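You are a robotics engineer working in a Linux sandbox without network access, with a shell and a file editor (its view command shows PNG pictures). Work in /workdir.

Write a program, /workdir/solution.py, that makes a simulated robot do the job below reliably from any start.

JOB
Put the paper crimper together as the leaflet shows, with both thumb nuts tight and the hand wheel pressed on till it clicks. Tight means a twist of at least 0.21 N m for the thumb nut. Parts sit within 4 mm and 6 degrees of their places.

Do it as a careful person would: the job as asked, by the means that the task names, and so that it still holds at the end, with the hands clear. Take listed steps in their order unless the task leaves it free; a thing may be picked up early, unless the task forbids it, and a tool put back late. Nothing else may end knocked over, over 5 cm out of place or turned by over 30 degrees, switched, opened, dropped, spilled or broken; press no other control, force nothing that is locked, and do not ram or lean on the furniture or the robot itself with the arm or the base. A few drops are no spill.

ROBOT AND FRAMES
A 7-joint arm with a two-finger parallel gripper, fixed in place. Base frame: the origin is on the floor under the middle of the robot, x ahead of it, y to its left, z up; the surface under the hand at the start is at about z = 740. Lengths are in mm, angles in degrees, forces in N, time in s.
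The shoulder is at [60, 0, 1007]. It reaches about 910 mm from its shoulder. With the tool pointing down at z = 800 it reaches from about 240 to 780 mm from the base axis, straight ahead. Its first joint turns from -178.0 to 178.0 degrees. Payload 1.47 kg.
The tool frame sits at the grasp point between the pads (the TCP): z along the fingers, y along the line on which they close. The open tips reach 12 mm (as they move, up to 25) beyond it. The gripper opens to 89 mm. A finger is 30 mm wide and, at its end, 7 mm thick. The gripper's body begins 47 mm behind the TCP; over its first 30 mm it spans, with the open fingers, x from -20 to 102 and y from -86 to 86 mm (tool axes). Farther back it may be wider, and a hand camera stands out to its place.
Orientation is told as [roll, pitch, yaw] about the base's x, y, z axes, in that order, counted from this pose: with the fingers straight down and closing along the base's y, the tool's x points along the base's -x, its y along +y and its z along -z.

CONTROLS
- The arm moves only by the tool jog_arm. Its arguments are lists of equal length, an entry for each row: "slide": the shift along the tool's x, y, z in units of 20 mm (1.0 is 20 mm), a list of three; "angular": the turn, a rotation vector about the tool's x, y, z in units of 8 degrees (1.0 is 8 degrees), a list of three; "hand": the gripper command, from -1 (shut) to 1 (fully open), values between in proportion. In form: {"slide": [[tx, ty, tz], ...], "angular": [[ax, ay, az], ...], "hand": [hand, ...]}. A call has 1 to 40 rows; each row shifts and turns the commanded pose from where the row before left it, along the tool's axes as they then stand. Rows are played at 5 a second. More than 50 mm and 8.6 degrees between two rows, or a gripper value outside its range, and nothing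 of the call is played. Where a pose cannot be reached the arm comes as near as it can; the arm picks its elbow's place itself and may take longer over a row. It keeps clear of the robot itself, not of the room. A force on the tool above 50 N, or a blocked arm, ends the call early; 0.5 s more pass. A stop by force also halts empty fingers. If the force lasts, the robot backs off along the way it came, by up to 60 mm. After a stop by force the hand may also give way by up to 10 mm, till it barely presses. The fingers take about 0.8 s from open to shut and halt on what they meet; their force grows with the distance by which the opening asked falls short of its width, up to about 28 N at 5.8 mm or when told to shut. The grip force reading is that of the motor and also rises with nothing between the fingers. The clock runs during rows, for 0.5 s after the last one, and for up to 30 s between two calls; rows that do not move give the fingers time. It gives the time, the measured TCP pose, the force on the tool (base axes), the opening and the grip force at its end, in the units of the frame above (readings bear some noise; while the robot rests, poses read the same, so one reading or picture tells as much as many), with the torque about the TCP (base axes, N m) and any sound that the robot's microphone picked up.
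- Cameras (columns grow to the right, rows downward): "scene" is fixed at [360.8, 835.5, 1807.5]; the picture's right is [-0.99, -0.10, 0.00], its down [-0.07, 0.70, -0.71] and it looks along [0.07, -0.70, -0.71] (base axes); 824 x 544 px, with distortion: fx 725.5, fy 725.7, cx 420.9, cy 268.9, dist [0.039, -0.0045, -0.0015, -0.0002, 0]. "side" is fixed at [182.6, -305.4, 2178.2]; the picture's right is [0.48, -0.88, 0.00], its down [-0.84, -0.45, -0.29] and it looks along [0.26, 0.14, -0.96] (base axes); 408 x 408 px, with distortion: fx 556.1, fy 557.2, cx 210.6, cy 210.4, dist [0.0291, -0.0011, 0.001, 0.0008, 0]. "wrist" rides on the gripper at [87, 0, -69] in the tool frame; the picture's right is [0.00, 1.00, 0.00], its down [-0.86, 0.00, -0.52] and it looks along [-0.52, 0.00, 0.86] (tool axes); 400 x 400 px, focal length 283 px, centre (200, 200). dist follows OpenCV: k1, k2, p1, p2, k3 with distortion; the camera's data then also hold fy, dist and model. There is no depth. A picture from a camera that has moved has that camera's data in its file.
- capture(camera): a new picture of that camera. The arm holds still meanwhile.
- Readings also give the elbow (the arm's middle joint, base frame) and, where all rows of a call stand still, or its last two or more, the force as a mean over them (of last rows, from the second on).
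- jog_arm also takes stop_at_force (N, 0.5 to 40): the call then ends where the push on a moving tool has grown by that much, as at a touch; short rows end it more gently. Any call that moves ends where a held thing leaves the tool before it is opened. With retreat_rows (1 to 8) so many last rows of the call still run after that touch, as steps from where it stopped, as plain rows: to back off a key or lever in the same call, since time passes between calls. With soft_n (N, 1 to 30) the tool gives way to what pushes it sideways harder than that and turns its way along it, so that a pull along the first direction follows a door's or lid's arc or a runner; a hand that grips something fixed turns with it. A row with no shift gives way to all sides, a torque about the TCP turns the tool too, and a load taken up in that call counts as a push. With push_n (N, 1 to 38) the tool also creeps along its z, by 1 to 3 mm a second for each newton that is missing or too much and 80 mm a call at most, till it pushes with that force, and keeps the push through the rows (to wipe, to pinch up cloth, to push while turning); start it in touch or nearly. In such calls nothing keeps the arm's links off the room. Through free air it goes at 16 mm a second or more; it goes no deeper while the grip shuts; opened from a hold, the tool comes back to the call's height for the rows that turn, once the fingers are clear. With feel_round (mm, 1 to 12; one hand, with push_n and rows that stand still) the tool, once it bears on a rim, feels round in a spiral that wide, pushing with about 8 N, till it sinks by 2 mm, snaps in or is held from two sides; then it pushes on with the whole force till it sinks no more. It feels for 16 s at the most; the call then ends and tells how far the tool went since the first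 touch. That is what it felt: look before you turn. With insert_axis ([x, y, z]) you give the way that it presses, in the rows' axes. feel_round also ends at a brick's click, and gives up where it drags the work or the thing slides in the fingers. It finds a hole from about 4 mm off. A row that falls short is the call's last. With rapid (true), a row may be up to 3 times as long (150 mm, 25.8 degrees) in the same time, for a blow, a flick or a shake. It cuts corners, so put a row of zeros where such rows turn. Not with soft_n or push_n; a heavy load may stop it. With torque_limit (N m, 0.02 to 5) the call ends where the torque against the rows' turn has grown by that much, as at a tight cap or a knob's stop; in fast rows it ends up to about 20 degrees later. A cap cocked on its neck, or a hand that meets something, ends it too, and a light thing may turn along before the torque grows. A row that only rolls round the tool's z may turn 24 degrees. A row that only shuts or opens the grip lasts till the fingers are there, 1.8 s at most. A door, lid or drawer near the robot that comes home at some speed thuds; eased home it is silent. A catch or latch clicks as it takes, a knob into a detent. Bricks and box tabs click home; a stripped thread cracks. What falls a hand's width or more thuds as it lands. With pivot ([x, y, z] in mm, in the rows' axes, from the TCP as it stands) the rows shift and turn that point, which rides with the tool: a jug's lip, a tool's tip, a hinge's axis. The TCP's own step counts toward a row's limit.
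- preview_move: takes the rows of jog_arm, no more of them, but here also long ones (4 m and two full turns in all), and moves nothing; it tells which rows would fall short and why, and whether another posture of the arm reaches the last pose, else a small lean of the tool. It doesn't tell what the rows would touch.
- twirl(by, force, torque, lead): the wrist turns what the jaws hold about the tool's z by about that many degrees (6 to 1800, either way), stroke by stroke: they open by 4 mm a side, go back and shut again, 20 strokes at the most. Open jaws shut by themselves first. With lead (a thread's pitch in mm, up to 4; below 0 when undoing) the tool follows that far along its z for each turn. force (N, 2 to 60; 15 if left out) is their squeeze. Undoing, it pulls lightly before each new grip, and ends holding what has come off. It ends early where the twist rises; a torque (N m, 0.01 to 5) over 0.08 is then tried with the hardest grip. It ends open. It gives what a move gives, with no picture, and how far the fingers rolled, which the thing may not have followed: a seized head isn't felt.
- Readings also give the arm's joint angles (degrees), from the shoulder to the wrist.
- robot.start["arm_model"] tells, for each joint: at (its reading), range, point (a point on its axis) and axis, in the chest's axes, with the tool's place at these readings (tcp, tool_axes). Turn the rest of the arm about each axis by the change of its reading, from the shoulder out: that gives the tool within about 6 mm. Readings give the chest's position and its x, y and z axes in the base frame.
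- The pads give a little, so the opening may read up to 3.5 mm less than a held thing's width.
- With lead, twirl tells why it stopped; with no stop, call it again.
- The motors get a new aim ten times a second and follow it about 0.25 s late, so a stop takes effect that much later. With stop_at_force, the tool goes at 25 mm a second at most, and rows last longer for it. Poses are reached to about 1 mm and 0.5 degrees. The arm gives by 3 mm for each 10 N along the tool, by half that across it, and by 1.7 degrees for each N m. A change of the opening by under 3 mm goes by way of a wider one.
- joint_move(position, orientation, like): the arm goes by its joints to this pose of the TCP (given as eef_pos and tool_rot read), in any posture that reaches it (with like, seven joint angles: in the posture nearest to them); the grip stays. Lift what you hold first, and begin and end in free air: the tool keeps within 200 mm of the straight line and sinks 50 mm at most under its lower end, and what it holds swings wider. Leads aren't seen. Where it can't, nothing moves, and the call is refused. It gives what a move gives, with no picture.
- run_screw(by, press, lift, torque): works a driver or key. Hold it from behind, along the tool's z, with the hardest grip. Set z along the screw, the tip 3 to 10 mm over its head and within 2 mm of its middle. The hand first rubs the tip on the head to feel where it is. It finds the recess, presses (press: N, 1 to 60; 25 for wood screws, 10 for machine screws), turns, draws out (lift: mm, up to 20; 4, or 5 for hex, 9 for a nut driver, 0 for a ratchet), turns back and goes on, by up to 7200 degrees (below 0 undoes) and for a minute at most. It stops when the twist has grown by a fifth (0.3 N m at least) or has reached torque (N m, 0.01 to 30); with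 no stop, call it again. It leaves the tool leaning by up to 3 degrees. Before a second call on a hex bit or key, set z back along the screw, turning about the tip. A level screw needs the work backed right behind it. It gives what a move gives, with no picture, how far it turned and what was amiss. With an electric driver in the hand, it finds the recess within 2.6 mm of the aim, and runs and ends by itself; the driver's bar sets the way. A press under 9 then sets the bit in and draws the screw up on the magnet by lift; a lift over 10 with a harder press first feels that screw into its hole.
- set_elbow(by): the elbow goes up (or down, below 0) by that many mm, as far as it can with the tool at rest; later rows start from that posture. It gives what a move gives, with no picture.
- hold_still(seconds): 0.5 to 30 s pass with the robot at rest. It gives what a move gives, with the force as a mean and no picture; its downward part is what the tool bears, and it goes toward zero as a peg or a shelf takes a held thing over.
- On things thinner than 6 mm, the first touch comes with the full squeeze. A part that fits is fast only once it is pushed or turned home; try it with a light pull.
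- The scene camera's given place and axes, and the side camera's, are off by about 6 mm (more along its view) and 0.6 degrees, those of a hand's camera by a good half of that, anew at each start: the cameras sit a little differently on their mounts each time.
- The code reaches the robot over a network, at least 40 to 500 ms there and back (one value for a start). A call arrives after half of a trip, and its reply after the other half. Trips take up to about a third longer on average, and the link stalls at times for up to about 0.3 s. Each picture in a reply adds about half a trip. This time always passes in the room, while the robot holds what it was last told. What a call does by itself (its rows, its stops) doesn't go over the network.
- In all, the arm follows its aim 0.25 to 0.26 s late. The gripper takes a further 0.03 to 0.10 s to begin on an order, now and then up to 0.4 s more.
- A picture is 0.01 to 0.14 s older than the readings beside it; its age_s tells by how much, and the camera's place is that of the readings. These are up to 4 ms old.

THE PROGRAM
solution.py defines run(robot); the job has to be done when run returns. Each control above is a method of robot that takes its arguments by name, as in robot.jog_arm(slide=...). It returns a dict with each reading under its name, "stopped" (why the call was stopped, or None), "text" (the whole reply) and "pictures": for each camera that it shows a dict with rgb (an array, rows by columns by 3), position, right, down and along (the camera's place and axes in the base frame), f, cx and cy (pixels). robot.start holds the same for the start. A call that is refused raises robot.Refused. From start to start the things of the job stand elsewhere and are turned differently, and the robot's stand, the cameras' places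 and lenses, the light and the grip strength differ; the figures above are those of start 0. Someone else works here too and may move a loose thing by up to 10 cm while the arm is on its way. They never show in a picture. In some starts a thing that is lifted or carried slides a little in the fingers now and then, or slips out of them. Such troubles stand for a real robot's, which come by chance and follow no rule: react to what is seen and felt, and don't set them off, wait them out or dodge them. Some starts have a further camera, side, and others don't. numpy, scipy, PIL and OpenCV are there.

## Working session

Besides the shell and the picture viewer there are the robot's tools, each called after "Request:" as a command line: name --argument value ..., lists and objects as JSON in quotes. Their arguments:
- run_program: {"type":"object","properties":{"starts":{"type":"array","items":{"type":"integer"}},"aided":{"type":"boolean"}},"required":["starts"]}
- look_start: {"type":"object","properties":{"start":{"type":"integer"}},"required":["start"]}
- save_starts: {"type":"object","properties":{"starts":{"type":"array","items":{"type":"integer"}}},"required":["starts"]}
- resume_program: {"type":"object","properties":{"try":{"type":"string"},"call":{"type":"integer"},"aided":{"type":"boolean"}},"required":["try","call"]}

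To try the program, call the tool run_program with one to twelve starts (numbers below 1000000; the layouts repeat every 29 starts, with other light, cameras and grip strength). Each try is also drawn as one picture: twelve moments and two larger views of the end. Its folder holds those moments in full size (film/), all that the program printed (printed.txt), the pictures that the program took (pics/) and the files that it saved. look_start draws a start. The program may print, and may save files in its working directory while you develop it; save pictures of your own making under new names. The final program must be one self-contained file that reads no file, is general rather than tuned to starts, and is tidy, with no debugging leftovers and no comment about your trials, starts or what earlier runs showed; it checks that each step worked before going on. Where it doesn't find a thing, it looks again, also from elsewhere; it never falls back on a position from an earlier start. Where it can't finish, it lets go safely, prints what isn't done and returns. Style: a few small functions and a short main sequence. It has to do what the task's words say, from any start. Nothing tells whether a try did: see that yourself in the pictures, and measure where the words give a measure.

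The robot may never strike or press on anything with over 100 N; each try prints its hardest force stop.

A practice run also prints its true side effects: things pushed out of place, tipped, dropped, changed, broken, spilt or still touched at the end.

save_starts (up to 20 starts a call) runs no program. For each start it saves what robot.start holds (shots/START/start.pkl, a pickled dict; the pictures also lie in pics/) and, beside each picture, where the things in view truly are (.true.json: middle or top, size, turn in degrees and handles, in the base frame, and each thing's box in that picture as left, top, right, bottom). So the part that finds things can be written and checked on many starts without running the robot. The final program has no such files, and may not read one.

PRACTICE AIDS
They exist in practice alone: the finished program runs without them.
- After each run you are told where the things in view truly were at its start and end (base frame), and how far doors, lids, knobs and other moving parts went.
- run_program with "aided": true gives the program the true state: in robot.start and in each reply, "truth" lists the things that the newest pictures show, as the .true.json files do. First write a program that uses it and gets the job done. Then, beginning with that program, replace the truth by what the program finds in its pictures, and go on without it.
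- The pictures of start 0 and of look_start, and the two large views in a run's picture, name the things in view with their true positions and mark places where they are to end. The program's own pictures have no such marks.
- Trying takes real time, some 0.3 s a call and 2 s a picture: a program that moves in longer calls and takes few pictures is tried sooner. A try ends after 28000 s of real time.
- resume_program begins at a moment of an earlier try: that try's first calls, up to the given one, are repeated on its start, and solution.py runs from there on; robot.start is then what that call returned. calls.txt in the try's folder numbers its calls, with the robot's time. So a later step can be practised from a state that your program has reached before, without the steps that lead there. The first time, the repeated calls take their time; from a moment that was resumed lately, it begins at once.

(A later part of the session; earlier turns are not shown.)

```bash
cd /workdir && wc -l src/*.py && cat src/10_geometry.py src/20_models.py
```

```text
  190 src/10_geometry.py
  117 src/20_models.py
  356 src/30_vision.py
  118 src/40_arm.py
  206 src/50_bench.py
  331 src/60_work.py
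 1318 total
"""Puts the paper crimper together, step by step as its leaflet shows.

Things are found by fitting their outlines to pictures of the hand camera.
A pose is a 4 x 4 matrix in the base frame; lengths are in mm, angles in degrees.
"""
from contextlib import suppress
from dataclasses import dataclass
from functools import cache, cached_property
from itertools import combinations, pairwise, product

import cv2
import numpy as np
from scipy.spatial import ConvexHull
from scipy.spatial.transform import Rotation

inv, norm = np.linalg.inv, np.linalg.norm

TABLE = 740


class Setback(Exception):
    """Something went amiss that another attempt may mend."""


class Unfinished(Exception):
    """The job cannot be carried on."""


# ---------------------------------------------------------------- poses

def pose(position=(0, 0, 0), rotation=np.eye(3)):
    T = np.eye(4)
    T[:3, :3], T[:3, 3] = rotation, position
    return T


def shift(x=0, y=0, z=0):
    return pose((x, y, z))


def turn(x=0, y=0, z=0):
    return pose(rotation=Rotation.from_rotvec([x, y, z], degrees=True).as_matrix())


def twist(v):
    return shift(*v[:3]) @ turn(*v[3:])


def untwist(T):
    return np.r_[T[:3, 3], Rotation.from_matrix(T[:3, :3]).as_rotvec(degrees=True)]


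def apply(T, points):
    return np.asarray(points, float) @ T[:3, :3].T + T[:3, 3]


def heading(T):
    return np.degrees(np.arctan2(T[1, 0], T[0, 0]))


# ---------------------------------------------------------------- shapes

def box(x0, x1, y0, y1, z0, z1):
    return np.array(list(product((x0, x1), (y0, y1), (z0, z1))), float)


def prism(outline, start, end, axis):
    return np.array([np.insert(np.array(p, float), axis, t) for t in (start, end) for p in outline])


def polygon(radius, corners, centre=(0, 0)):
    a = (np.arange(corners) + .5) * 2 * np.pi / corners
    return centre + radius * np.c_[np.cos(a), np.sin(a)]


def edge_samples(solid, spacing):
    """Rows of point, tangent and the two face normals along the edges of a convex solid."""
    hull = ConvexHull(solid)
    for face, side in product(range(len(hull.simplices)), range(3)):
        other = hull.neighbors[face, side]
        a, b = hull.equations[face, :3], hull.equations[other, :3]
        if other > face and a @ b < .9999:
            p, q = solid[np.delete(hull.simplices[face], side)]
            count = max(1, round(norm(q - p) / spacing))
            for t in (np.arange(count) + .5) / count:
                yield p + t * (q - p), (q - p) / norm(q - p), a, b


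def ring_samples(centre, radius, normal):
    """The same rows round the mouth of a hole in a face."""
    normal = np.array(normal, float)
    for c, s in polygon(1, 16):
        out = c * np.roll(normal, 1) + s * np.roll(normal, 2)
        yield centre + radius * out, np.cross(normal, out), normal, normal


class Shape:
    """A union of convex solids; with a spacing, it also knows the edges that pictures show."""

    def __init__(self, solids, colour=None, spacing=None, holes=()):
        self.solids, self.colour = solids, colour
        self.corners = np.vstack(solids)
        self.low, self.high = self.corners.min(0), self.corners.max(0)
        self.middle = (self.low + self.high) / 2
        self.faces = [np.unique(ConvexHull(s).equations.round(5), axis=0) for s in solids]
        if spacing:
            self.add_edges(spacing, holes)
            grid = np.array(list(product(*np.linspace(self.low, self.high, 9)[1:-1].T)))
            self.core = grid[self.distance(grid) < 0]

    def add_edges(self, spacing, holes):
        edges = np.array([row for s in self.solids for row in edge_samples(s, spacing)])
        point, tangent, a, b = edges.transpose(1, 0, 2)
        solid = sum((self.distance(point + .1 * (c * a + s * np.cross(tangent, a))) < 0) * 1
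                    for c, s in polygon(1, 16))
        sharp = (a * b).sum(1) < .8
        real = np.where(sharp, (solid != 8) & (solid < 15), solid < 10)
        rings = np.array([row for hole in holes for row in ring_samples(*hole)]).reshape(-1, 4, 3)
        self.edges = np.vstack([edges[real], rings])
        self.sharp = np.r_[sharp[real], np.ones(len(rings), bool)]

    @cached_property
    def skeleton(self):
        """The corners, and points along the edges."""
        spacing = max(5, norm(self.high - self.low) / 60)
        return np.vstack([self.corners, *(row[0] for s in self.solids for row in edge_samples(s, spacing))])

    def distance(self, points):
        """A lower bound of each point's distance from the shape, below 0 inside."""
        return np.min([(points @ f[:, :3].T + f[:, 3]).max(1) for f in self.faces], axis=0)

    def hides(self, points, eye, margin=-.05):
        """Which of the points the shape, grown by the margin, hides from the eye."""
        hidden = np.zeros(len(points), bool)
        for f in self.faces:
            rate = (eye - points) @ f[:, :3].T + 1e-9
            cross = (margin - points @ f[:, :3].T - f[:, 3]) / rate
            hidden |= np.where(rate > 0, cross, 1).min(1) > np.where(rate < 0, cross, 0).max(1) + 3e-4
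        return hidden

    def seen_from(self, eye):
        """Points and tangents of the edges that the eye sees, and which of them are outline."""
        point, tangent, a, b = self.edges.transpose(1, 0, 2)
        front_a, front_b = (((eye - point) * n).sum(1) > 0 for n in (a, b))
        seen = np.flatnonzero(np.where(self.sharp, front_a | front_b, front_a ^ front_b))
        seen = seen[~self.hides(point[seen], eye)]
        return point[seen], tangent[seen], (front_a ^ front_b)[seen]


@dataclass(eq=False)
class Thing:
    shape: Shape
    pose: np.ndarray
    kind: object = None
    score: float = 0

    @property
    def middle(self):
        return apply(self.pose, self.shape.middle)

    @property
    def corners(self):
        return apply(self.pose, self.shape.corners)

    @property
    def height(self):
        """Of its lowest point over the table."""
        return self.corners[:, 2].min() - TABLE

    @property
    def upright(self):
        return self.pose[2, 2] > .997

    def distance(self, points):
        return self.shape.distance(apply(inv(self.pose), points))


def gap(a, b, enough=30):
    """About the distance between two things, as long as it is less than enough."""
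    least = enough
    for one, other in ((a, b), (b, a)):
        low, high, T = one.shape.low - enough, one.shape.high + enough, inv(one.pose) @ other.pose
        corners = apply(T, other.shape.corners)
        if (corners.min(0) > high).any() or (corners.max(0) < low).any():
            return enough
        points = apply(T, other.shape.skeleton)
        least = one.shape.distance(points[((points > low) & (points < high)).all(1)]).min(initial=least)
    return least


# ---------------------------------------------------------------- the kit
# A part's origin is under its middle, and the fingers close along its y.
# The frame's origin is on the table; the paper runs along its x, the rollers lie along its y.

SIDES = (1, -1)
UP = (0, 0, 1)
STUDS = [(-21, 50), (21, -50)]


def frame_shape():
    solids, screws = [box(-69.7, 69.7, -74.6, 74.6, 0, 10.2)], []
    for s, t in product(SIDES, SIDES):
        post = [(t * 10.2, 10.2), (t * 29.8, 10.2), (t * 29.8, 86.9), (t * 12, 86.9), (t * 10.2, 84.5)]
        solids += [prism(post, s * 44.3, s * 55.8, 1), prism(polygon(2.8, 12, (s * 43, t * 13)), 44, 52.6, 2)]
        screws.append(((t * 59, s * 65, 12.2), 3.7, UP))
    for s, stud in zip(SIDES, STUDS):
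        solids += [box(-10.2, 10.2, s * 44.3, s * 55.8, 10.2, 18), box(s * 35.3, s * 50.7, -20.6, 20.6, 10.2, 44),
                   prism(polygon(3, 12, stud), 86.9, 107, 2)]
    return Shape(solids, "green", 3, screws)


def block_shape():
    solids = [box(-4.4, 4.4, -9.1, 9.1, 0, 18.5)]
    for s in SIDES:
        solids.append(prism([(s * 4.4, 0), (s * 9.4, 0), (s * 9.4, 28), (s * 6.5, 28), (s * 4.4, 24.7)], -9.1, 9.1, 1))
        solids += [box(s * 9.4, s * 13.95, t * 6.8, t * 9.1, 0, 28) for t in SIDES]
    return Shape(solids, "brass", 1.3)


def roller_shape(colour, long_end):
    body, shaft = polygon(13.9, 24, (0, 14)), polygon(4, 16, (0, 14))
    return Shape([prism(body, -39, 39, 0), prism(shaft, -long_end, 61.5, 0)], colour, 2)


def guide_shape():
    lips = [box(-22, 22, s * 24.3, s * 27.8, 0, 16) for s in SIDES]
    return Shape([box(-22, 22, -24.3, 24.3, 0, 8.1)] + lips, "grey", 2, [((0, s * 13, 8.1), 3.4, UP) for s in SIDES])


def bridge_shape():
    tabs = [box(s * 45, s * 55, -8.8, 8.8, 0, 12) for s in SIDES]
    holes = [((y, -x, 20), 3.35, UP) for x, y in STUDS]
    return Shape([box(-60, 60, -29.1, 29.1, 12, 20)] + tabs, "green", 2.5, holes)


def nut_shape():
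    disc, boss = prism(polygon(13.8, 12), 5, 15.2, 2), prism(polygon(7.5, 12), 0, 5, 2)
    return Shape([disc, boss], "black", 2, [((0, 0, 15.2), 3.4, UP), ((0, 0, 0), 3.4, (0, 0, -1))])


def wheel_shape():
    """Its hole is in the face toward -x."""
    return Shape([prism(polygon(19.1, 8, (0, 18)), -12.4, 12.4, 0)], "red", 1.5)


UPRIGHT, ON_SIDE, ON_END, UPSIDE_DOWN = turn(), turn(x=90), turn(y=90), turn(x=180)
RESTS = [UPRIGHT, ON_SIDE, inv(ON_SIDE), ON_END, inv(ON_END), UPSIDE_DOWN]


@dataclass(eq=False)
class Kind:
    name: str
    shape: Shape
    count: int
    symmetry: int           # it looks the same when turned by this much about its z
    width: float            # between the pads
    tip: float              # height of the finger tips over its underside, when held
    raised: float = 0       # height of its underside over the table, as it is laid out
    fallen: tuple = ON_SIDE, ON_END, UPSIDE_DOWN    # the other ways in which it can lie


BLOCK = Kind("bearing block", block_shape(), 4, 180, 18, 14)
DRIVE = Kind("drive roller", roller_shape("red", 82), 1, 360, 27, 6, raised=7, fallen=(UPRIGHT,))
ROLLER = Kind("top roller", roller_shape("cream", 61.5), 1, 180, 27, 6, raised=7, fallen=(UPRIGHT,))
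GUIDE = Kind("paper guide", guide_shape(), 2, 180, 56, 2.5)
BRIDGE = Kind("bridge plate", bridge_shape(), 1, 180, 58, 8, fallen=(ON_END, UPSIDE_DOWN))
NUT = Kind("thumb nut", nut_shape(), 2, 30, 27, 2.5, fallen=(ON_SIDE, UPSIDE_DOWN))
WHEEL = Kind("hand wheel", wheel_shape(), 1, 180, 36, 7, fallen=(ON_END,))
KINDS = [DRIVE, ROLLER, BRIDGE, WHEEL, BLOCK, NUT, GUIDE]

FRAME = frame_shape()
SHAFT_END = Shape([prism(polygon(4, 16, (0, 14)), -82, -65, 0)], spacing=1)
LEAFLET = Shape([prism([(2, 0), (0, 4), (146, 266), (200, 0)], -210, 210, 1)], spacing=8)
ROLLER_REST = Shape([box(-58, 58, -48, 48, 0, 5)] + [box(s * 42, s * 54, -52, 52, 0, 24) for s in SIDES], "brass")
WALL = Shape([box(0, 1200, -100, 0, 0, 900)])


# ---------------------------------------------------------------- the hand

FULLY_OPEN = 88.9
FINGERS_DOWN = turn(y=180)
CAMERA_MOUNT = pose((86.8, 0, -69), Rotation.from_euler("xz", [-31.15, 90], degrees=True).as_matrix())


def tip_reach(opening):
    """How far the finger tips stand beyond the TCP; they swing on links 55 mm long."""
    return np.sqrt(55 ** 2 - (opening / 2 - 9) ** 2) - 30


@cache
def finger_shape(opening):
    y, z = opening / 2, tip_reach(opening)
    return Shape([part for s in SIDES for part in (box(-15, 15, s * y, s * (y + 7), z - 37, z),
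                                                   box(-8, 8, s * (y + 7), s * (y + 12), z - 40, z - 14),
                                                   box(-17, 17, s * (y + 3), s * (y + 20), z - 56, z - 37),
                                                   box(-17, 17, s * (y + 3), s * (y + 40), z - 72, z - 50))])


@cache
def hand_shape(opening):
    y = max(opening / 2 + 42, 60)
    body = [box(-20, 20, -y, y, -77, -47), box(-38, 38, -55, 55, -150, -77), box(-68, -38, -30, 30, -135, -77),
            prism(polygon(46, 12), -290, -150, 2)]
    camera = [box(68, 104, -18, 18, -88, -47), box(38, 80, -9, 9, -135, -80)]
    return Shape(finger_shape(opening).solids + body + camera)
```

```bash
cd /workdir && cat src/30_vision.py
```

```text
# ---------------------------------------------------------------- pictures

def colour_masks(rgb):
    """Which pixels have each of the kit's colours, with the table taken as grey."""
    image = cv2.GaussianBlur(rgb.astype(np.float32) + 1, (0, 0), .7)
    light = image.mean(2)
    tint = np.median((image / light[..., None])[(light > 60) & (light < 235)], axis=0)
    r, g, b = (image / tint).transpose(2, 0, 1)
    spread = 1 - np.minimum(np.minimum(r, g), b) / np.maximum(np.maximum(r, g), b)
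    around = cv2.blur(cv2.morphologyEx(light, cv2.MORPH_CLOSE, np.ones((85, 85))), (31, 31))
    black = (light < .58 * np.minimum(around, np.median(light) * 1.1)) & (spread < .35)
    glare = (rgb > 240).any(2) & (rgb > 200).all(2)
    return {"green": (g > 1.05 * r) & (g > 1.08 * b) & (r > .9 * b),
            "brass": (b < .86 * r) & (g - b > .58 * (r - b)) & (g < 1.02 * r),
            "red": (g < .68 * r) & (np.abs(g - b) < .13 * r),
            "cream": (b < .96 * r) & (b > .65 * r) & (g > .93 * r) & (g < 1.03 * r) | glare,
            "grey": (spread < .18) & (b > .95 * r) | glare,
            "black": black}


class View:
    """A picture of the hand camera, with the tool's pose and what may hide things in it."""

    def __init__(self, picture, tool, mount, opening, screens=()):
        self.tool, self.mount, self.opening = tool, mount, opening
        self.focal, self.centre = picture["f"], np.array([picture["cx"], picture["cy"]])
        self.screens = [Thing(finger_shape(round(opening)), tool), *screens]
        self.rgb = np.asarray(picture["rgb"])
        self.size = np.array(self.rgb.shape[1::-1])
        r, g, b = np.float32(self.rgb * (180 / max(np.median(self.rgb), 60))).transpose(2, 0, 1)
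        self.image = cv2.GaussianBlur(np.dstack([(r + g + b) / 3, r - g, b - (r + g) / 2]), (0, 0), .5)
        self.colours = colour_masks(self.rgb)

    @property
    def camera(self):
        return self.tool @ self.mount

    @cached_property
    def edge_maps(self):
        """For eight directions, how clear an edge of that direction lies at or beside each pixel."""
        dx, dy = (cv2.Sobel(self.image, cv2.CV_32F, *order) / 8 for order in ((1, 0), (0, 1)))
        xx, yy, xy = (dx * dx).sum(2), (dy * dy).sum(2), (dx * dy).sum(2)
        clarity, angle = (xx + yy) / (xx + yy + 25), np.arctan2(2 * xy, xx - yy) / 2
        return [cv2.blur(clarity * np.cos(angle - k * np.pi / 8) ** 10, (2, 2)) for k in range(8)]

    def pixels(self, points):
        seen = apply(inv(self.camera), points)
        return seen[:, :2] / np.maximum(seen[:, 2:], 1) * self.focal + self.centre

    def on_level(self, pixels, z):
        rays = np.c_[(np.atleast_2d(pixels) - self.centre) / self.focal, np.ones(np.size(pixels) // 2)]
        rays = rays @ self.camera[:3, :3].T
        return self.camera[:3, 3] + rays * (z - self.camera[2, 3]) / np.minimum(rays[:, 2:], -1e-3)

    def shows(self, points, screened=True):
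        """Which of the points lie in the picture, with nothing known before them."""
        uv = self.pixels(points)
        shown = (uv > 2).all(1) & (uv < self.size - 3).all(1)
        for screen in self.screens if screened else ():
            back = inv(screen.pose)
            shown &= ~screen.shape.hides(apply(back, points), apply(back, self.camera[:3, 3]), .4)
        return shown

    def edges(self, shape, T, screened=True):
        """Points, pixels, normals in the picture and weights of the edges that a shape would show."""
        point, tangent, outline = shape.seen_from(apply(inv(T), self.camera[:3, 3]))
        point, ahead = apply(T, point), apply(T, point + .1 * tangent)
        uv = self.pixels(point)
        along = self.pixels(ahead) - uv
        length = norm(along, axis=1)
        keep = self.shows(point, screened) & (length > .01)
        normal = along[keep, ::-1] * (-1, 1) / length[keep, None]
        weight = length[keep] / length.max(initial=.01) * np.where(outline[keep], 1, .5)
        return point[keep], uv[keep], normal, weight

    def nearest_edge(self, uv, normal, reach):
        """How far along each normal the picture has an edge, and how clear that is (0 to 1)."""
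        steps = np.arange(-reach - 1, reach + 1.01, .5)
        profile = 0
        for aside in (-1, 0, 1):
            at = (uv + aside * normal[:, ::-1] * (-1, 1))[:, None] + steps[:, None] * normal[:, None]
            profile += cv2.remap(self.image, at.astype(np.float32), None, cv2.INTER_CUBIC,
                                 borderMode=cv2.BORDER_REPLICATE) / 3
        slope = norm(profile[:, 2:] - profile[:, :-2], axis=2)
        before, here, after, steps = slope[:, :-2], slope[:, 1:-1], slope[:, 2:], steps[2:-2]
        merit = (here >= before) * (here > after) * (here > 2) * np.sqrt(here) * np.exp(-1.4 * (steps / reach) ** 2)
        best = np.arange(len(uv)), merit.argmax(1)
        fine = .25 * (before - after)[best] / np.minimum((before - 2 * here + after)[best], -1e-6)
        found = merit[best] > 0
        return found * (steps[best[1]] + fine), found * np.minimum(here[best] / 10, 1)

    def silhouette(self, thing, grow=0):
        mask = np.zeros(self.rgb.shape[:2], np.uint8)
        for solid in thing.shape.solids:
            uv = self.pixels(apply(thing.pose, solid)).clip(-5000, 5000)
            cv2.fillConvexPoly(mask, cv2.convexHull(uv.round().astype(np.int32)), 1)
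        return cv2.dilate(mask, np.ones((2 * grow + 1,) * 2)) > 0

    def sample(self, image, points):
        u, v = self.pixels(points).round().astype(int).clip(0, self.size - 1).T
        return image[v, u]


# ---------------------------------------------------------------- fitting shapes to pictures

# How far a pose may be off, along and about its axes.
ON_TABLE = np.array([20, 20, 1e-3, 1e-3, 1e-3, 30])
NEAR_TABLE = np.array([20, 20, 8, 1, 1, 5])
ANY_WAY = np.array([20, 20, 20, 15, 15, 30])
JUST_GRIPPED = np.array([3, .5, 1e-3, 1e-3, 1e-3, 1e-3])
IN_FINGERS = np.array([.7, .5, 1.5, 1e-3, 1.5, 1e-3])
IN_SEAT = np.array([2, 2, 2, 2, 2, 2])


def edge_misses(view, shape, T, reach):
    """A shape's edge points, by how many pixels the picture's edges miss them, the weights of the
    misses, and how each changes as its point moves."""
    point, uv, normal, weight = view.edges(shape, T)
    if not len(point):
        return point, weight, weight, point
    miss, clarity = view.nearest_edge(uv, normal, reach)
    seen = apply(inv(view.camera), point)
    rate = np.c_[normal, -(normal * seen[:, :2]).sum(1) / seen[:, 2]] * view.focal / seen[:, 2:]
    return point, miss, weight * clarity, rate @ view.camera[:3, :3].T


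def sensitivity(point, rate, axes):
    """How the misses change as the points shift along and turn about the given axes."""
    rate = rate @ axes[:3, :3]
    return np.c_[rate, np.radians(np.cross(apply(inv(axes), point), rate))]


def robust_step(rows, miss, weight, reach, moved, spread):
    """The step that best removes the misses, where strays count little and a prior holds it back."""
    step, prior = np.zeros(len(spread)), 1 / spread ** 2
    for _ in range(6):
        w = weight / (1 + ((miss - rows @ step) / (.25 * reach)) ** 2)
        step = np.linalg.solve(rows.T @ (rows * w[:, None]) + np.diag(prior), rows.T @ (w * miss) - prior * moved)
    return step


def fit(views, shape, T, spread=ON_TABLE, axes=None, reaches=(4, 3, 2, 1.5, 1.5)):
    """Moves the pose T till the shape's edges lie on those of the views."""
    axes = pose(apply(T, shape.middle)) if axes is None else axes
    moved = np.zeros(6)
    for reach in reaches:
        now = axes @ twist(moved) @ inv(axes) @ T
        point, miss, weight, rate = map(np.concatenate, zip(*(edge_misses(v, shape, now, reach) for v in views)))
        moved += robust_step(sensitivity(point, rate, axes @ twist(moved)), miss, weight, reach, moved, spread)
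    return axes @ twist(moved) @ inv(axes) @ T


def match(views, shape, T):
    """How much of a shape's edges in sight the pictures bear out, and how much is in sight."""
    borne = total = 0
    for view in views:
        _, uv, normal, weight = view.edges(shape, T)
        if len(uv) >= 20:
            miss, clarity = view.nearest_edge(uv, normal, 2)
            borne, total = borne + weight @ (clarity * np.exp(-(miss / .9) ** 2)), total + weight.sum()
    return borne, total


def support(views, shape, T):
    borne, total = match(views, shape, T)
    return borne / max(total, 1)


def likeness(views, shape, T):
    """How well a part at this pose agrees with the pictures in outline and colour, from 0 to 1."""
    core = apply(T, shape.core)
    coloured = np.concatenate([view.sample(view.colours[shape.colour], core[view.shows(core)]) for view in views])
    return support(views, shape, T) * min(1, 2 * coloured.sum() / max(len(coloured), 1))


def best_part(views, kind, poses):
    """The part at that pose which explains most of the pictures; a plain side fits more easily than a rich one."""
    parts = [Thing(kind.shape, T, kind, likeness(views, kind.shape, T)) for T in poses]
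    return max(parts, key=lambda part: (part.score - .3) * match(views, kind.shape, part.pose)[1], default=None)


def calibrate(views, frame, guess):
    """Fits the camera's mount and the frame's pose together, to views of the frame from many sides."""
    moved, spread = np.r_[guess[:3], 0, 0, 0, guess[3:], 0, 0, 0, 0], np.r_[5, 5, 8, .6, .6, .6, ON_TABLE]
    for reach in (6, 5, 4, 3, 2, 2, 1.5, 1.5, 1.5, 1.5):
        here, found = frame @ twist(moved[6:]), []
        for view in views:
            view.mount = CAMERA_MOUNT @ twist(moved[:6])
            point, miss, weight, rate = edge_misses(view, FRAME, here, reach)
            found.append((np.c_[-sensitivity(point, rate, view.camera), sensitivity(point, rate, here)], miss, weight))
        moved += robust_step(*map(np.concatenate, zip(*found)), reach, moved, spread)
    return CAMERA_MOUNT @ twist(moved[:6]), frame @ twist(moved[6:])


# ---------------------------------------------------------------- searching pictures

def search(view, shape, poses, radius, keep=3):
    """Slides the shape's edges at each of the poses over the picture; gives the best placings."""
    layers = np.float32([*view.edge_maps, view.colours.get(shape.colour, 0 * view.edge_maps[0])])
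    layers = np.pad(layers, ((0, 0), (radius, radius), (radius, radius)))
    windows = np.lib.stride_tricks.sliding_window_view(layers, (2 * radius + 1,) * 2, axis=(1, 2))
    found = []
    for T in poses:
        _, uv, normal, weight = view.edges(shape, T, screened=False)
        core = apply(T, shape.core[::3])
        core = view.pixels(core[view.shows(core, screened=False)]).round().astype(int)
        if len(uv) < 20:
            continue
        some = slice(None, None, 1 + len(uv) // 200)
        u, v = uv[some].round().astype(int).T
        direction = (np.arctan2(normal[some, 1], normal[some, 0]) * 8 / np.pi).round().astype(int) % 8
        merit = np.tensordot(weight[some] / weight[some].sum(), windows[direction, v, u], 1)
        merit += .4 * windows[8, core[:, 1], core[:, 0]].sum(0) / max(len(core), 1)
        middle = apply(T, shape.middle)
        offset = np.array(np.unravel_index(merit.argmax(), merit.shape))[::-1] - radius
        moved = view.on_level(view.pixels([middle]) + offset, middle[2])[0]
        found.append((merit.max(), pose(moved - middle) @ T))
    return [T for _, T in sorted(found, key=lambda item: -item[0])[:keep]]


def lying_at(kind, xy, yaw, rest=None):
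    """The pose of a part with its middle over xy: as it is laid out, or resting in another way."""
    T = turn(z=yaw) @ (np.eye(4) if rest is None else rest)
    lowest = apply(T, kind.shape.corners)[:, 2].min() - (kind.raised if rest is None else 0)
    return pose([*(xy - apply(T, kind.shape.middle)[:2]), TABLE - lowest]) @ T


def placings(view, kind, T, radius):
    """The likeliest poses of a part that rests as at T, but at any heading and up to radius (mm) away."""
    middle = apply(T, kind.shape.middle)
    scale = view.focal / norm(view.camera[:3, 3] - middle)
    step = min(10, np.degrees(4.5 / (scale * kind.shape.high[0])))
    yaws = np.arange(0, kind.symmetry if abs(T[2, 2]) > .99 else 360, step)
    poses = [pose(middle) @ turn(z=yaw) @ pose(-middle) @ T for yaw in yaws]
    return search(view, kind.shape, poses, int(radius * scale) + 1)


def part_on_table(views, kind, xy, radius, fallen, guesses=()):
    """The best part of a kind that lies on the table round xy, or at one of the guesses."""
    rests = (None, *kind.fallen) if fallen else (None,)
    poses = [T for rest in rests for T in placings(views[0], kind, lying_at(kind, xy, 0, rest), radius)]
    return best_part(views, kind, [fit(views, kind.shape, T) for T in (*guesses, *poses)])


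def find_parts(views, kinds, free, fallen):
    """All likely parts of these kinds on the table, among the free pixels of the first view."""
    view, found = views[0], []
    scale = view.focal / (view.camera[2, 3] - TABLE)
    for kind in kinds:
        colour, size = kind.shape.colour, min((kind.shape.high - kind.shape.low)[:2]) * scale
        cue = 2 * np.max(view.edge_maps, axis=0) if colour == "grey" else np.float32(view.colours[colour])
        left = free.copy()
        for _ in range(kind.count + 5):
            dense = cv2.GaussianBlur(cue * left, (0, 0), .45 * size)
            v, u = np.unravel_index((dense * left).argmax(), dense.shape)
            if dense[v, u] < .15:
                break
            xy = view.on_level((u, v), TABLE + kind.raised + kind.shape.middle[2])[0, :2]
            part = part_on_table(views, kind, xy, 6 + .6 * kind.shape.high[0], fallen)
            left &= cv2.circle(np.ones(left.shape, np.uint8), (int(u), int(v)), int(.6 * size), 0, -1) > 0
            if part and part.score > .3:
                part.score *= view.shows(apply(part.pose, kind.shape.core)).mean()
                left &= ~view.silhouette(part, 3)
                found.append(part)
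                if part.score > .5:
                    free = free & ~view.silhouette(part, 3)
    return found


def odd_spot(views, shape, xy, known):
    """The point round xy at which the views show most of the shape's colour that no known thing accounts for."""
    grid, votes = np.mgrid[-100:101:4, -100:101:4, 6:120:4].reshape(3, -1).T + (*xy, TABLE), 1
    for view in views:
        odd = view.colours[shape.colour].copy()
        if shape.colour == "grey":
            odd &= np.any([view.silhouette(thing) for thing in known], axis=0)
        for thing in known:
            if thing.shape.colour in (shape.colour, None):
                odd &= ~view.silhouette(thing, 1)
        votes = votes * (.05 + view.sample(cv2.GaussianBlur(np.float32(odd), (0, 0), .6 * shape.high[0]), grid))
    return grid[votes.argmax()]


def find_stray(views, kind, spot, guesses):
    """The best part of a kind that lies any way, on or against other things: near a spot or one of the guesses."""
    tilts = [turn(), turn(y=30), turn(y=-30)] + ([] if kind in (DRIVE, ROLLER, WHEEL) else [turn(x=35), turn(x=-35)])
    starts = [pose(spot) @ tilt @ rest @ pose(-kind.shape.middle) for tilt in tilts for rest in (UPRIGHT, *kind.fallen)]
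    poses = [T for view in views for start in starts + guesses for T in placings(view, kind, start, kind.shape.high[0])[:1]]
    return best_part(views, kind, [fit(views, kind.shape, T, ANY_WAY, reaches=(10, 8, 6, 4, 3, 2, 2, 1.5, 1.5))
                                   for T in guesses + poses])


def shows_hole(view, T):
    """Whether the wheel's face toward -x has the hole, judged by the face in sight; None if neither is."""
    eye = apply(inv(T), view.camera[:3, 3]) - WHEEL.shape.middle
    face = np.copysign(WHEEL.shape.high[0], eye[0])
    disc = np.vstack([polygon(r, 16) for r in range(1, 9)])
    points = apply(T, np.insert(disc, 0, face, axis=1) + WHEEL.shape.middle)
    if abs(eye[0]) < .4 * norm(eye) or not view.shows(points).all():
        return None
    colour, shading = view.sample(view.image, points)[:, :2], np.c_[np.ones(len(disc)), disc, disc ** 2, disc.prod(1)]
    detail = colour - shading @ np.linalg.lstsq(shading, colour, rcond=None)[0]
    return bool((norm(detail.std(0)) > .085 * norm(colour.mean(0))) == (face < 0))


def right_way_round(view, kind, T):
    """Turns a pose about if the wheel's hole or the drive roller's long end shows at the other end."""
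    turned = T @ turn(z=180)
    if kind is DRIVE:
        return turned if support([view], SHAFT_END, turned) > support([view], SHAFT_END, T) + .1 else T
    return turned if kind is WHEEL and shows_hole(view, T) is False else T


def find_frame(view):
    """The frame stands where a picture from above is greenest in the size of its plate."""
    size = int(140 * view.focal / (view.camera[2, 3] - TABLE))
    dense = cv2.blur(view.colours["green"].astype(np.float32), (size, size), borderType=cv2.BORDER_CONSTANT)
    v, u = np.unravel_index(dense.argmax(), dense.shape)
    middle = pose(view.on_level((u, v), TABLE)[0])
    poses = search(view, FRAME, [middle @ turn(z=yaw) for yaw in range(-45, 46, 3)], size // 2)
    frames = [fit([view], FRAME, T) for T in poses]
    return max(frames, key=lambda T: support([view], FRAME, T), default=None)


def rough_errors(views, frame):
    """The camera's shift on its mount and the frame's on the table that explain where the frame seems to be."""
    rows, errors = [], []
    for view in views:
        poses = search(view, FRAME, [frame @ shift(z=z) for z in (-12, -6, 0, 6, 12)], 45)
        poses = [fit([view], FRAME, T, NEAR_TABLE) for T in poses]
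        seen = max(poses, key=lambda T: support([view], FRAME, T), default=frame)
        rows += [*np.c_[-(inv(frame) @ view.camera)[:3, :3], np.eye(3, 2)]]
        errors += [*(inv(frame) @ seen)[:3, 3]]
    return np.linalg.lstsq(rows, errors, rcond=None)[0]


def find_leaflet(views, near):
    """The leaflet that stands near this point and faces the robot."""
    def merit(T):
        return match(views, LEAFLET, T)[0]

    poses = [pose(near + (0, y, 0)) @ turn(z=yaw) for y in (-60, 0, 60) for yaw in range(-24, 25, 2)]
    best = max((fit(views, LEAFLET, T) for view in views for T in search(view, LEAFLET, poses, 45)),
               key=merit, default=poses[len(poses) // 2])
    return max((fit(views, LEAFLET, best @ shift(x, y)) for x in (-14, -7, 0) for y in range(-24, 25, 8)), key=merit)


def find_wall(view, frame):
    """The y of the table's right edge, where a wall stands."""
    ys = np.arange(frame[1, 3] - 380, view.on_level((view.size[0] - 8, 100), TABLE)[0, 1], -1)
    uv = view.pixels([(x, y, TABLE) for y in ys for x in range(560, 860, 10)]).reshape(len(ys), -1, 2)
    light = cv2.remap(view.image, np.float32(uv), None, cv2.INTER_LINEAR, borderMode=cv2.BORDER_REPLICATE)[..., 0]
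    step = np.median(np.abs(light[4:] - light[:-4]), axis=1)
    return ys[np.argmax(step > .7 * step.max()) + 2] if step.max() > 5 else ys[-1]
```

```bash
cd /workdir && cat src/40_arm.py src/50_bench.py
```

```text
# ---------------------------------------------------------------- the arm

def camera_pose(picture):
    axes = np.transpose([picture["right"], picture["down"], picture["along"]])
    return pose(picture["position"], Rotation.from_matrix(axes).as_matrix())


class Arm:
    """The arm's joints, its plain moves, its fingers and its camera."""

    def __init__(self, robot):
        self.robot, self.reading = robot, robot.start
        model, chest = robot.start["arm_model"], robot.start["chest position"]
        self.zero, self.ranges = np.array(model["at"]), np.transpose(model["range"]).astype(float)
        self.pivots, self.axes = np.add(model["point"], chest), np.array(model["axis"])
        self.home = pose(np.add(model["tcp"], chest), np.transpose(model["tool_axes"]))
        self.ranges[0, [3, 5]] = 30, 5     # the elbow and the wrist stay a little bent
        self.aim, self.hand, self.mount = self.tool, 1., CAMERA_MOUNT
        self.camera_offset = (camera_pose(robot.start["pictures"]["wrist"]) - self.tool @ CAMERA_MOUNT)[:3, 3]

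    @property
    def tool(self):
        tilt = Rotation.from_euler("xyz", self.reading["tool_rot"], degrees=True).as_matrix()
        return pose(self.reading["eef_pos"], tilt) @ FINGERS_DOWN

    @property
    def joints(self):
        return np.array(self.reading["joint angles"])

    @property
    def opening(self):
        return self.reading["gripper_width"]

    @property
    def force(self):
        return np.array(self.reading["force"])

    def chain(self, joints):
        """The tool's pose and the joints' pivots and axes at these joint angles."""
        turns = Rotation.from_rotvec(self.axes * (joints - self.zero)[:, None], degrees=True).as_matrix()
        T, pivots, axes = np.eye(4), [], []
        for R, pivot, axis in zip(turns, self.pivots, self.axes):
            pivots.append(apply(T, pivot))
            axes.append(T[:3, :3] @ axis)
            T = T @ pose(pivot - R @ pivot, R)
        return T @ self.home, np.array(pivots), np.array(axes)

    def posture(self, T):
        """The joint angles that put the tool at T with the elbow up, or None."""
        bearing = heading(np.c_[T[:2, 3] - self.pivots[0, :2]])
        joints = np.array([bearing, 15, 0, 100, 0, 70, bearing - heading(T)])
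        for _ in range(25):
            at, pivots, axes = self.chain(joints)
            error = np.r_[T[:3, 3] - at[:3, 3], 200 * Rotation.from_matrix(T[:3, :3] @ at[:3, :3].T).as_rotvec()]
            if norm(error) < .2:
                joints[6] = (joints[6] + 180) % 360 - 180
                return joints if np.all((joints > self.ranges[0] + 3) & (joints < self.ranges[1] - 3)) else None
            rates = np.c_[np.cross(axes, at[:3, 3] - pivots), 200 * axes].T * [1, 1, 0, 1, 1, 1, 1]
            step = np.degrees(rates.T @ np.linalg.solve(rates @ rates.T + 25 * np.eye(6), error))
            joints += step * min(1, 25 / np.abs(step).max())
        return None

    def move(self, T):
        """Goes by the joints to T, a long way in several legs: exact, but blind to touches."""
        goal = self.posture(T)
        if goal is None:
            raise Setback("a place is out of the arm's reach")
        for joints in np.linspace(self.joints, goal, int(np.abs(goal - self.joints).max() / 100) + 2)[1:-1]:
            self.go(self.chain(joints)[0], joints)
        self.go(T, goal)

    def go(self, T, joints):
        angles = Rotation.from_matrix((T @ FINGERS_DOWN)[:3, :3]).as_euler("xyz", degrees=True)
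        try:
            self.reading = self.robot.joint_move(position=T[:3, 3].tolist(), orientation=angles.tolist(),
                                                 like=joints.tolist())
        except self.robot.Refused as refusal:
            raise Setback(str(refusal)) from None
        self.aim = T
        if self.reading["stopped"]:
            self.aim = self.tool
            raise Setback(self.reading["stopped"])

    def jog(self, rows, **options):
        """Plays rows of shift (mm) and turn (degrees) along the tool's axes; tells if it was stopped."""
        rows = np.array(rows, float)
        self.reading = self.robot.jog_arm(slide=(rows[:, :3] / 20).tolist(), angular=(rows[:, 3:] / 8).tolist(),
                                          hand=[self.hand] * len(rows), **options)
        for row in rows:
            self.aim = self.aim @ twist(row)
        if self.reading["stopped"] or "push_n" in options:
            self.aim = self.tool
        if "left the tool" in str(self.reading["stopped"]):
            raise Setback("the part has slipped out")
        return bool(self.reading["stopped"])

    def slide(self, position, touch=None, stride=4):
        """Takes the tool straight to a position; tells if a touch (N) stopped it on the way."""
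        way = apply(inv(self.aim), position)
        count = int(np.clip(np.ceil(norm(way) / stride), 1, 40))
        return self.jog([[*way / count, 0, 0, 0]] * count, **({"stop_at_force": touch} if touch else {}))

    def open(self, width):
        self.hand = float(np.clip(2 * width / FULLY_OPEN - 1, -1, 1))
        self.jog(np.zeros((1, 6)))

    def twirl(self, torque, lead):
        """Screws on what the fingers hold, for a minute at most; tells if the torque was reached."""
        self.reading = self.robot.twirl(by=1080, force=15, torque=torque, lead=lead)
        self.aim, self.hand = self.tool, 2 * self.opening / FULLY_OPEN - 1
        return "torque asked for" in self.reading["text"]

    def look(self, screens=()):
        picture = self.robot.capture(camera="wrist")["pictures"]["wrist"]
        tool = pose(-self.camera_offset) @ camera_pose(picture) @ inv(CAMERA_MOUNT)
        return View(picture, tool, self.mount, self.opening, screens)


# ---------------------------------------------------------------- the bench

HOLD = turn(x=180)      # fingers down, the camera toward +x
LIFT = 55               # the hand comes and goes this far over a part, clear of whatever else lies about
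SPARE = 14              # the fingers open this much wider than a part
SURE = .6               # likeness from which a part counts as seen


def looking_down(x, y, height=430):
    return shift(x, y, TABLE + height) @ HOLD @ turn(z=90) @ inv(CAMERA_MOUNT)


def roller_rest(parts):
    """Where the rest stands under the rollers; beside a single roller it may be on either side."""
    places = [part.pose @ shift(0, s * 32, -part.height) for part in parts if part.height > 4 for s in SIDES]
    shared = [a for a, b in combinations(places, 2) if norm((a - b)[:3, 3]) < 12]
    return [Thing(ROLLER_REST, T) for T in shared or places]


class Bench:
    """What is known to be on the table, and the arm's ways round it."""

    def __init__(self, robot):
        self.arm, self.surveys = Arm(robot), 0
        self.frame = self.wall = None
        self.held = self.gripped = None      # in the tool's axes: the part, and how it looked when it was gripped
        self.fixed, self.rest, self.loose, self.fitted = [], [], [], []

    @property
    def things(self):
        return self.fixed + self.rest + self.loose + self.fitted

    def in_hand(self, tool):
        return [Thing(self.held.shape, tool @ self.held.pose)] if self.held else []

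    def movers(self, tool, opening, laden=True):
        return [Thing(hand_shape(round(opening)), tool)] + (self.in_hand(tool) if laden else [])

    def clearance(self, tool, opening, without=None, laden=True):
        """How far the hand and what it holds stay from the things."""
        return min([gap(mover, thing, 14) for mover in self.movers(tool, opening, laden)
                    for thing in self.things if thing is not without], default=14)

    def forearm_clearance(self, joints):
        pivots = self.arm.chain(joints)[1]
        return min([thing.distance(np.linspace(pivots[3], pivots[5], 6)).min() - 58 for thing in self.fixed], default=14)

    def room(self, tool, opening, without=None, laden=False):
        """The least clearance on the way down to this pose; below 0 if the hand cannot be there."""
        if self.movers(tool, opening)[0].height < 1.5 or self.clearance(tool, opening, without, laden) < 0:
            return -1
        postures = [self.arm.posture(shift(z=z) @ tool) for z in (0, LIFT)]
        if any(joints is None for joints in postures) or np.abs(postures[0] - postures[1]).max() > 45:
            return -1
        stretch = .7 * (min(joints[3] for joints in postures) - 28)
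        return min(stretch, *map(self.forearm_clearance, postures),
                   *(self.clearance(shift(z=z) @ tool, opening, without, laden) for z in (0, LIFT / 2, LIFT)))

    def headroom(self, joints):
        """The clearance of the whole arm, which is to keep high over the table too."""
        tool, opening = self.arm.chain(joints)[0], self.arm.opening
        lowest = min(mover.height for mover in self.movers(tool, opening))
        return min(self.clearance(tool, opening), self.forearm_clearance(joints), lowest - 38)

    def is_clear(self, postures):
        margin = min(12, self.headroom(postures[0]) - 2, max(self.headroom(postures[-1]) - 2, 1))
        for a, b in pairwise(postures):
            count = int(np.abs((b - a) * [1, 1, 1, 1, .5, .6, .25]).max() / 1.5) + 3
            if any(self.headroom(joints) < margin for joints in np.linspace(a, b, count)[1:]):
                return False
        return True

    def travel(self, goal):
        """Takes the tool to the goal by the lowest route that is clear."""
        start = self.arm.tool
        for rise, inward in product((0, 30, 60, 100, 150, 210), (0, .4)):
            level = max(start[2, 3], goal[2, 3]) + rise
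            raised = [pose(np.r_[-inward * T[:2, 3] / norm(T[:2, 3]), 1] * (level - T[2, 3])) @ T for T in (start, goal)]
            for over in ([], raised[:1], raised[1:], raised) if rise == 0 else (raised[:1], raised[1:], raised):
                postures = [self.arm.posture(T) for T in (*over, goal)]
                if all(joints is not None for joints in postures) and self.is_clear([self.arm.joints, *postures]):
                    for T in (*over, goal):
                        self.arm.move(T)
                    return
        raise Setback("the arm has no clear way")

    def look(self):
        return self.arm.look(self.fixed + self.fitted)

    def look_from(self, tool):
        self.travel(tool)
        return self.look()

    def explore(self):
        """Finds the frame, the leaflets and the wall, learns how the camera sits, and finds the parts."""
        for y in (0, 150, -150):
            frame = find_frame(view := self.look_from(looking_down(605, y)))
            if frame is not None and support([view], FRAME, frame) > .25:
                break
        else:
            raise Unfinished("the frame is not to be seen")
        high = [self.look_from(looking_down(605, frame[1, 3] + y)) for y in (240, 60, -120, -290)]
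        close = [self.look_from(frame @ turn(z=yaw) @ shift(10, 0, 165) @ HOLD) for yaw in (-90, 0, 90)]
        self.arm.mount, self.frame = calibrate([view] + high + close, frame, rough_errors(close, frame))
        if support(close, FRAME, self.frame) < .45:
            raise Unfinished("the frame does not look as it should")
        self.wall = find_wall(high[-1], self.frame)
        leaflet = find_leaflet(high, self.frame[:3, 3] + (165, 0, 0))
        other = find_leaflet(high[:2], leaflet[:3, 3] + (0, 570, 0))
        self.fixed = [Thing(FRAME, self.frame), Thing(WALL, shift(0, self.wall, TABLE)), Thing(LEAFLET, leaflet)]
        self.fixed += [Thing(LEAFLET, other)] if support(high[:1], LEAFLET, other) > .4 else []
        for view in high:
            view.screens += self.fixed
            self.note_parts([view])
        self.survey(self.frame[:2, 3])
        self.rest = roller_rest(self.loose)

    def missing(self):
        """The kinds of which not every part is accounted for."""
        known = [thing.kind for thing in self.loose + self.fitted + [self.held] if thing]
        return [kind for kind in KINDS if known.count(kind) < kind.count]

    def note(self, part):
        """Adds a part that is missing, if it is seen well and where nothing else is."""
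        if part and part.score > SURE and part.kind in self.missing() and all(gap(part, t) > -2 for t in self.loose):
            self.loose.append(part)

    def note_parts(self, views):
        """Adds the missing parts that the views show on the table."""
        view = views[0]
        v, u = np.indices(view.rgb.shape[:2])
        x, y, _ = view.on_level(np.c_[u.ravel(), v.ravel()], TABLE).T.reshape(3, *u.shape)
        free = (x > 260) & (x < 1000) & (y > self.wall)
        for thing in view.screens + self.loose:
            free &= ~view.silhouette(thing, 2)
        for part in sorted(find_parts(views, self.missing(), free, self.surveys > 0), key=lambda part: -part.score):
            self.note(part)

    def look_over(self, xy, height=360):
        """Looks straight down on a place, or as near to it as the arm can."""
        if self.arm.hand < 1:
            self.arm.open(FULLY_OPEN)
        x, y = np.clip(xy, (420, self.wall + 130), (740, 450))
        return self.look_from(looking_down(x, y, height))

    def survey(self, near):
        """Looks over the table from one place after another, each time from others, till no part is missing."""
        places = np.array(list(product((720, 490), self.frame[1, 3] + np.array([-270, -50, 170]))))
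        for xy in places[np.argsort(norm(places - near, axis=1))] + 30 * np.sin(np.array([2, 3.7]) * self.surveys):
            if self.missing():
                self.note_parts([self.look_over(xy)])
        self.surveys += 1

    def inspect(self, xy, kind, guesses):
        """Looks round a place from several sides and notes anew what lies there, a part of this kind in any way."""
        views = [self.look_over(xy)]
        for yaw in np.array([150, -90, 30, 90, -150, -30]) + 7 * self.surveys:
            with suppress(Setback):
                if len(views) < 4:
                    views.append(self.look_from(shift(*xy, TABLE + 170) @ turn(z=yaw) @ shift(55) @ HOLD))
        self.loose = [part for part in self.loose
                      if norm(part.middle[:2] - xy) > 110 or likeness(views, part.shape, part.pose) > SURE]
        self.note_parts(views)
        if kind in self.missing() and len(views) > 1:
            self.note(find_stray(views, kind, odd_spot(views, kind.shape, xy, self.things), guesses))

    def recheck(self, part):
        """Looks at a part from close by and corrects its pose; tells if it is there."""
        view, kind = self.look(), part.kind
        if view.shows(part.corners).mean() < .5:
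            view = self.look_over(part.middle[:2], 260)
        seen = part_on_table([view], kind, part.middle[:2], 20, True, [part.pose])
        if seen.score < SURE - .1:
            return False
        twins = [seen.pose @ turn(z=yaw) for yaw in range(0, 360, min(kind.symmetry, 180))]
        part.pose = right_way_round(view, kind, min(twins, key=lambda T: norm(untwist(inv(part.pose) @ T)[3:])))
        return True

    def seen_in_hand(self, view, T, spread=IN_FINGERS):
        part = self.held
        T = fit([view], part.shape, view.tool @ T, spread, view.tool, (3, 2, 1.5, 1.5))
        return Thing(part.shape, inv(view.tool) @ T, part.kind, likeness([view], part.shape, T))

    def note_hold(self):
        """Looks at the part just gripped and notes how it sits; tells if that is as it was meant."""
        view, meant = self.arm.look(), self.held
        self.held = self.seen_in_hand(view, meant.pose, JUST_GRIPPED)
        self.gripped = self.seen_in_hand(view, self.held.pose)
        return self.gripped.score > .35 and np.abs(self.held.corners - meant.corners).max() < 3

    def check_hold(self):
        """It is a setback if the part no longer sits as it did when it was gripped."""
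        view, before = self.arm.look(), self.gripped
        now = max((self.seen_in_hand(view, shift(z=z) @ before.pose) for z in range(0, 13, 2)), key=lambda p: p.score)
        if now.score < .65 * before.score or np.abs(now.corners - before.corners).max() > 1.5:
            raise Setback(f"the {now.kind.name} has slid in the fingers")

    def free_spots(self, part):
        """Places on the table in easy reach with room round them for the part, the nearest first."""
        spots = np.array(list(product(range(380, 700, 25), np.arange(self.wall + 110, self.frame[1, 3] + 200, 25))))
        space = np.min([thing.distance(np.insert(spots, 2, TABLE + 8, axis=1)) for thing in self.things], axis=0)
        reach = norm(spots - self.arm.pivots[0, :2], axis=1)
        spots = spots[(space > norm(part.shape.high[:2]) + 25) & (reach > 340) & (reach < 680)]
        return spots[np.argsort(norm(spots - self.arm.tool[:2, 3], axis=1))]
```

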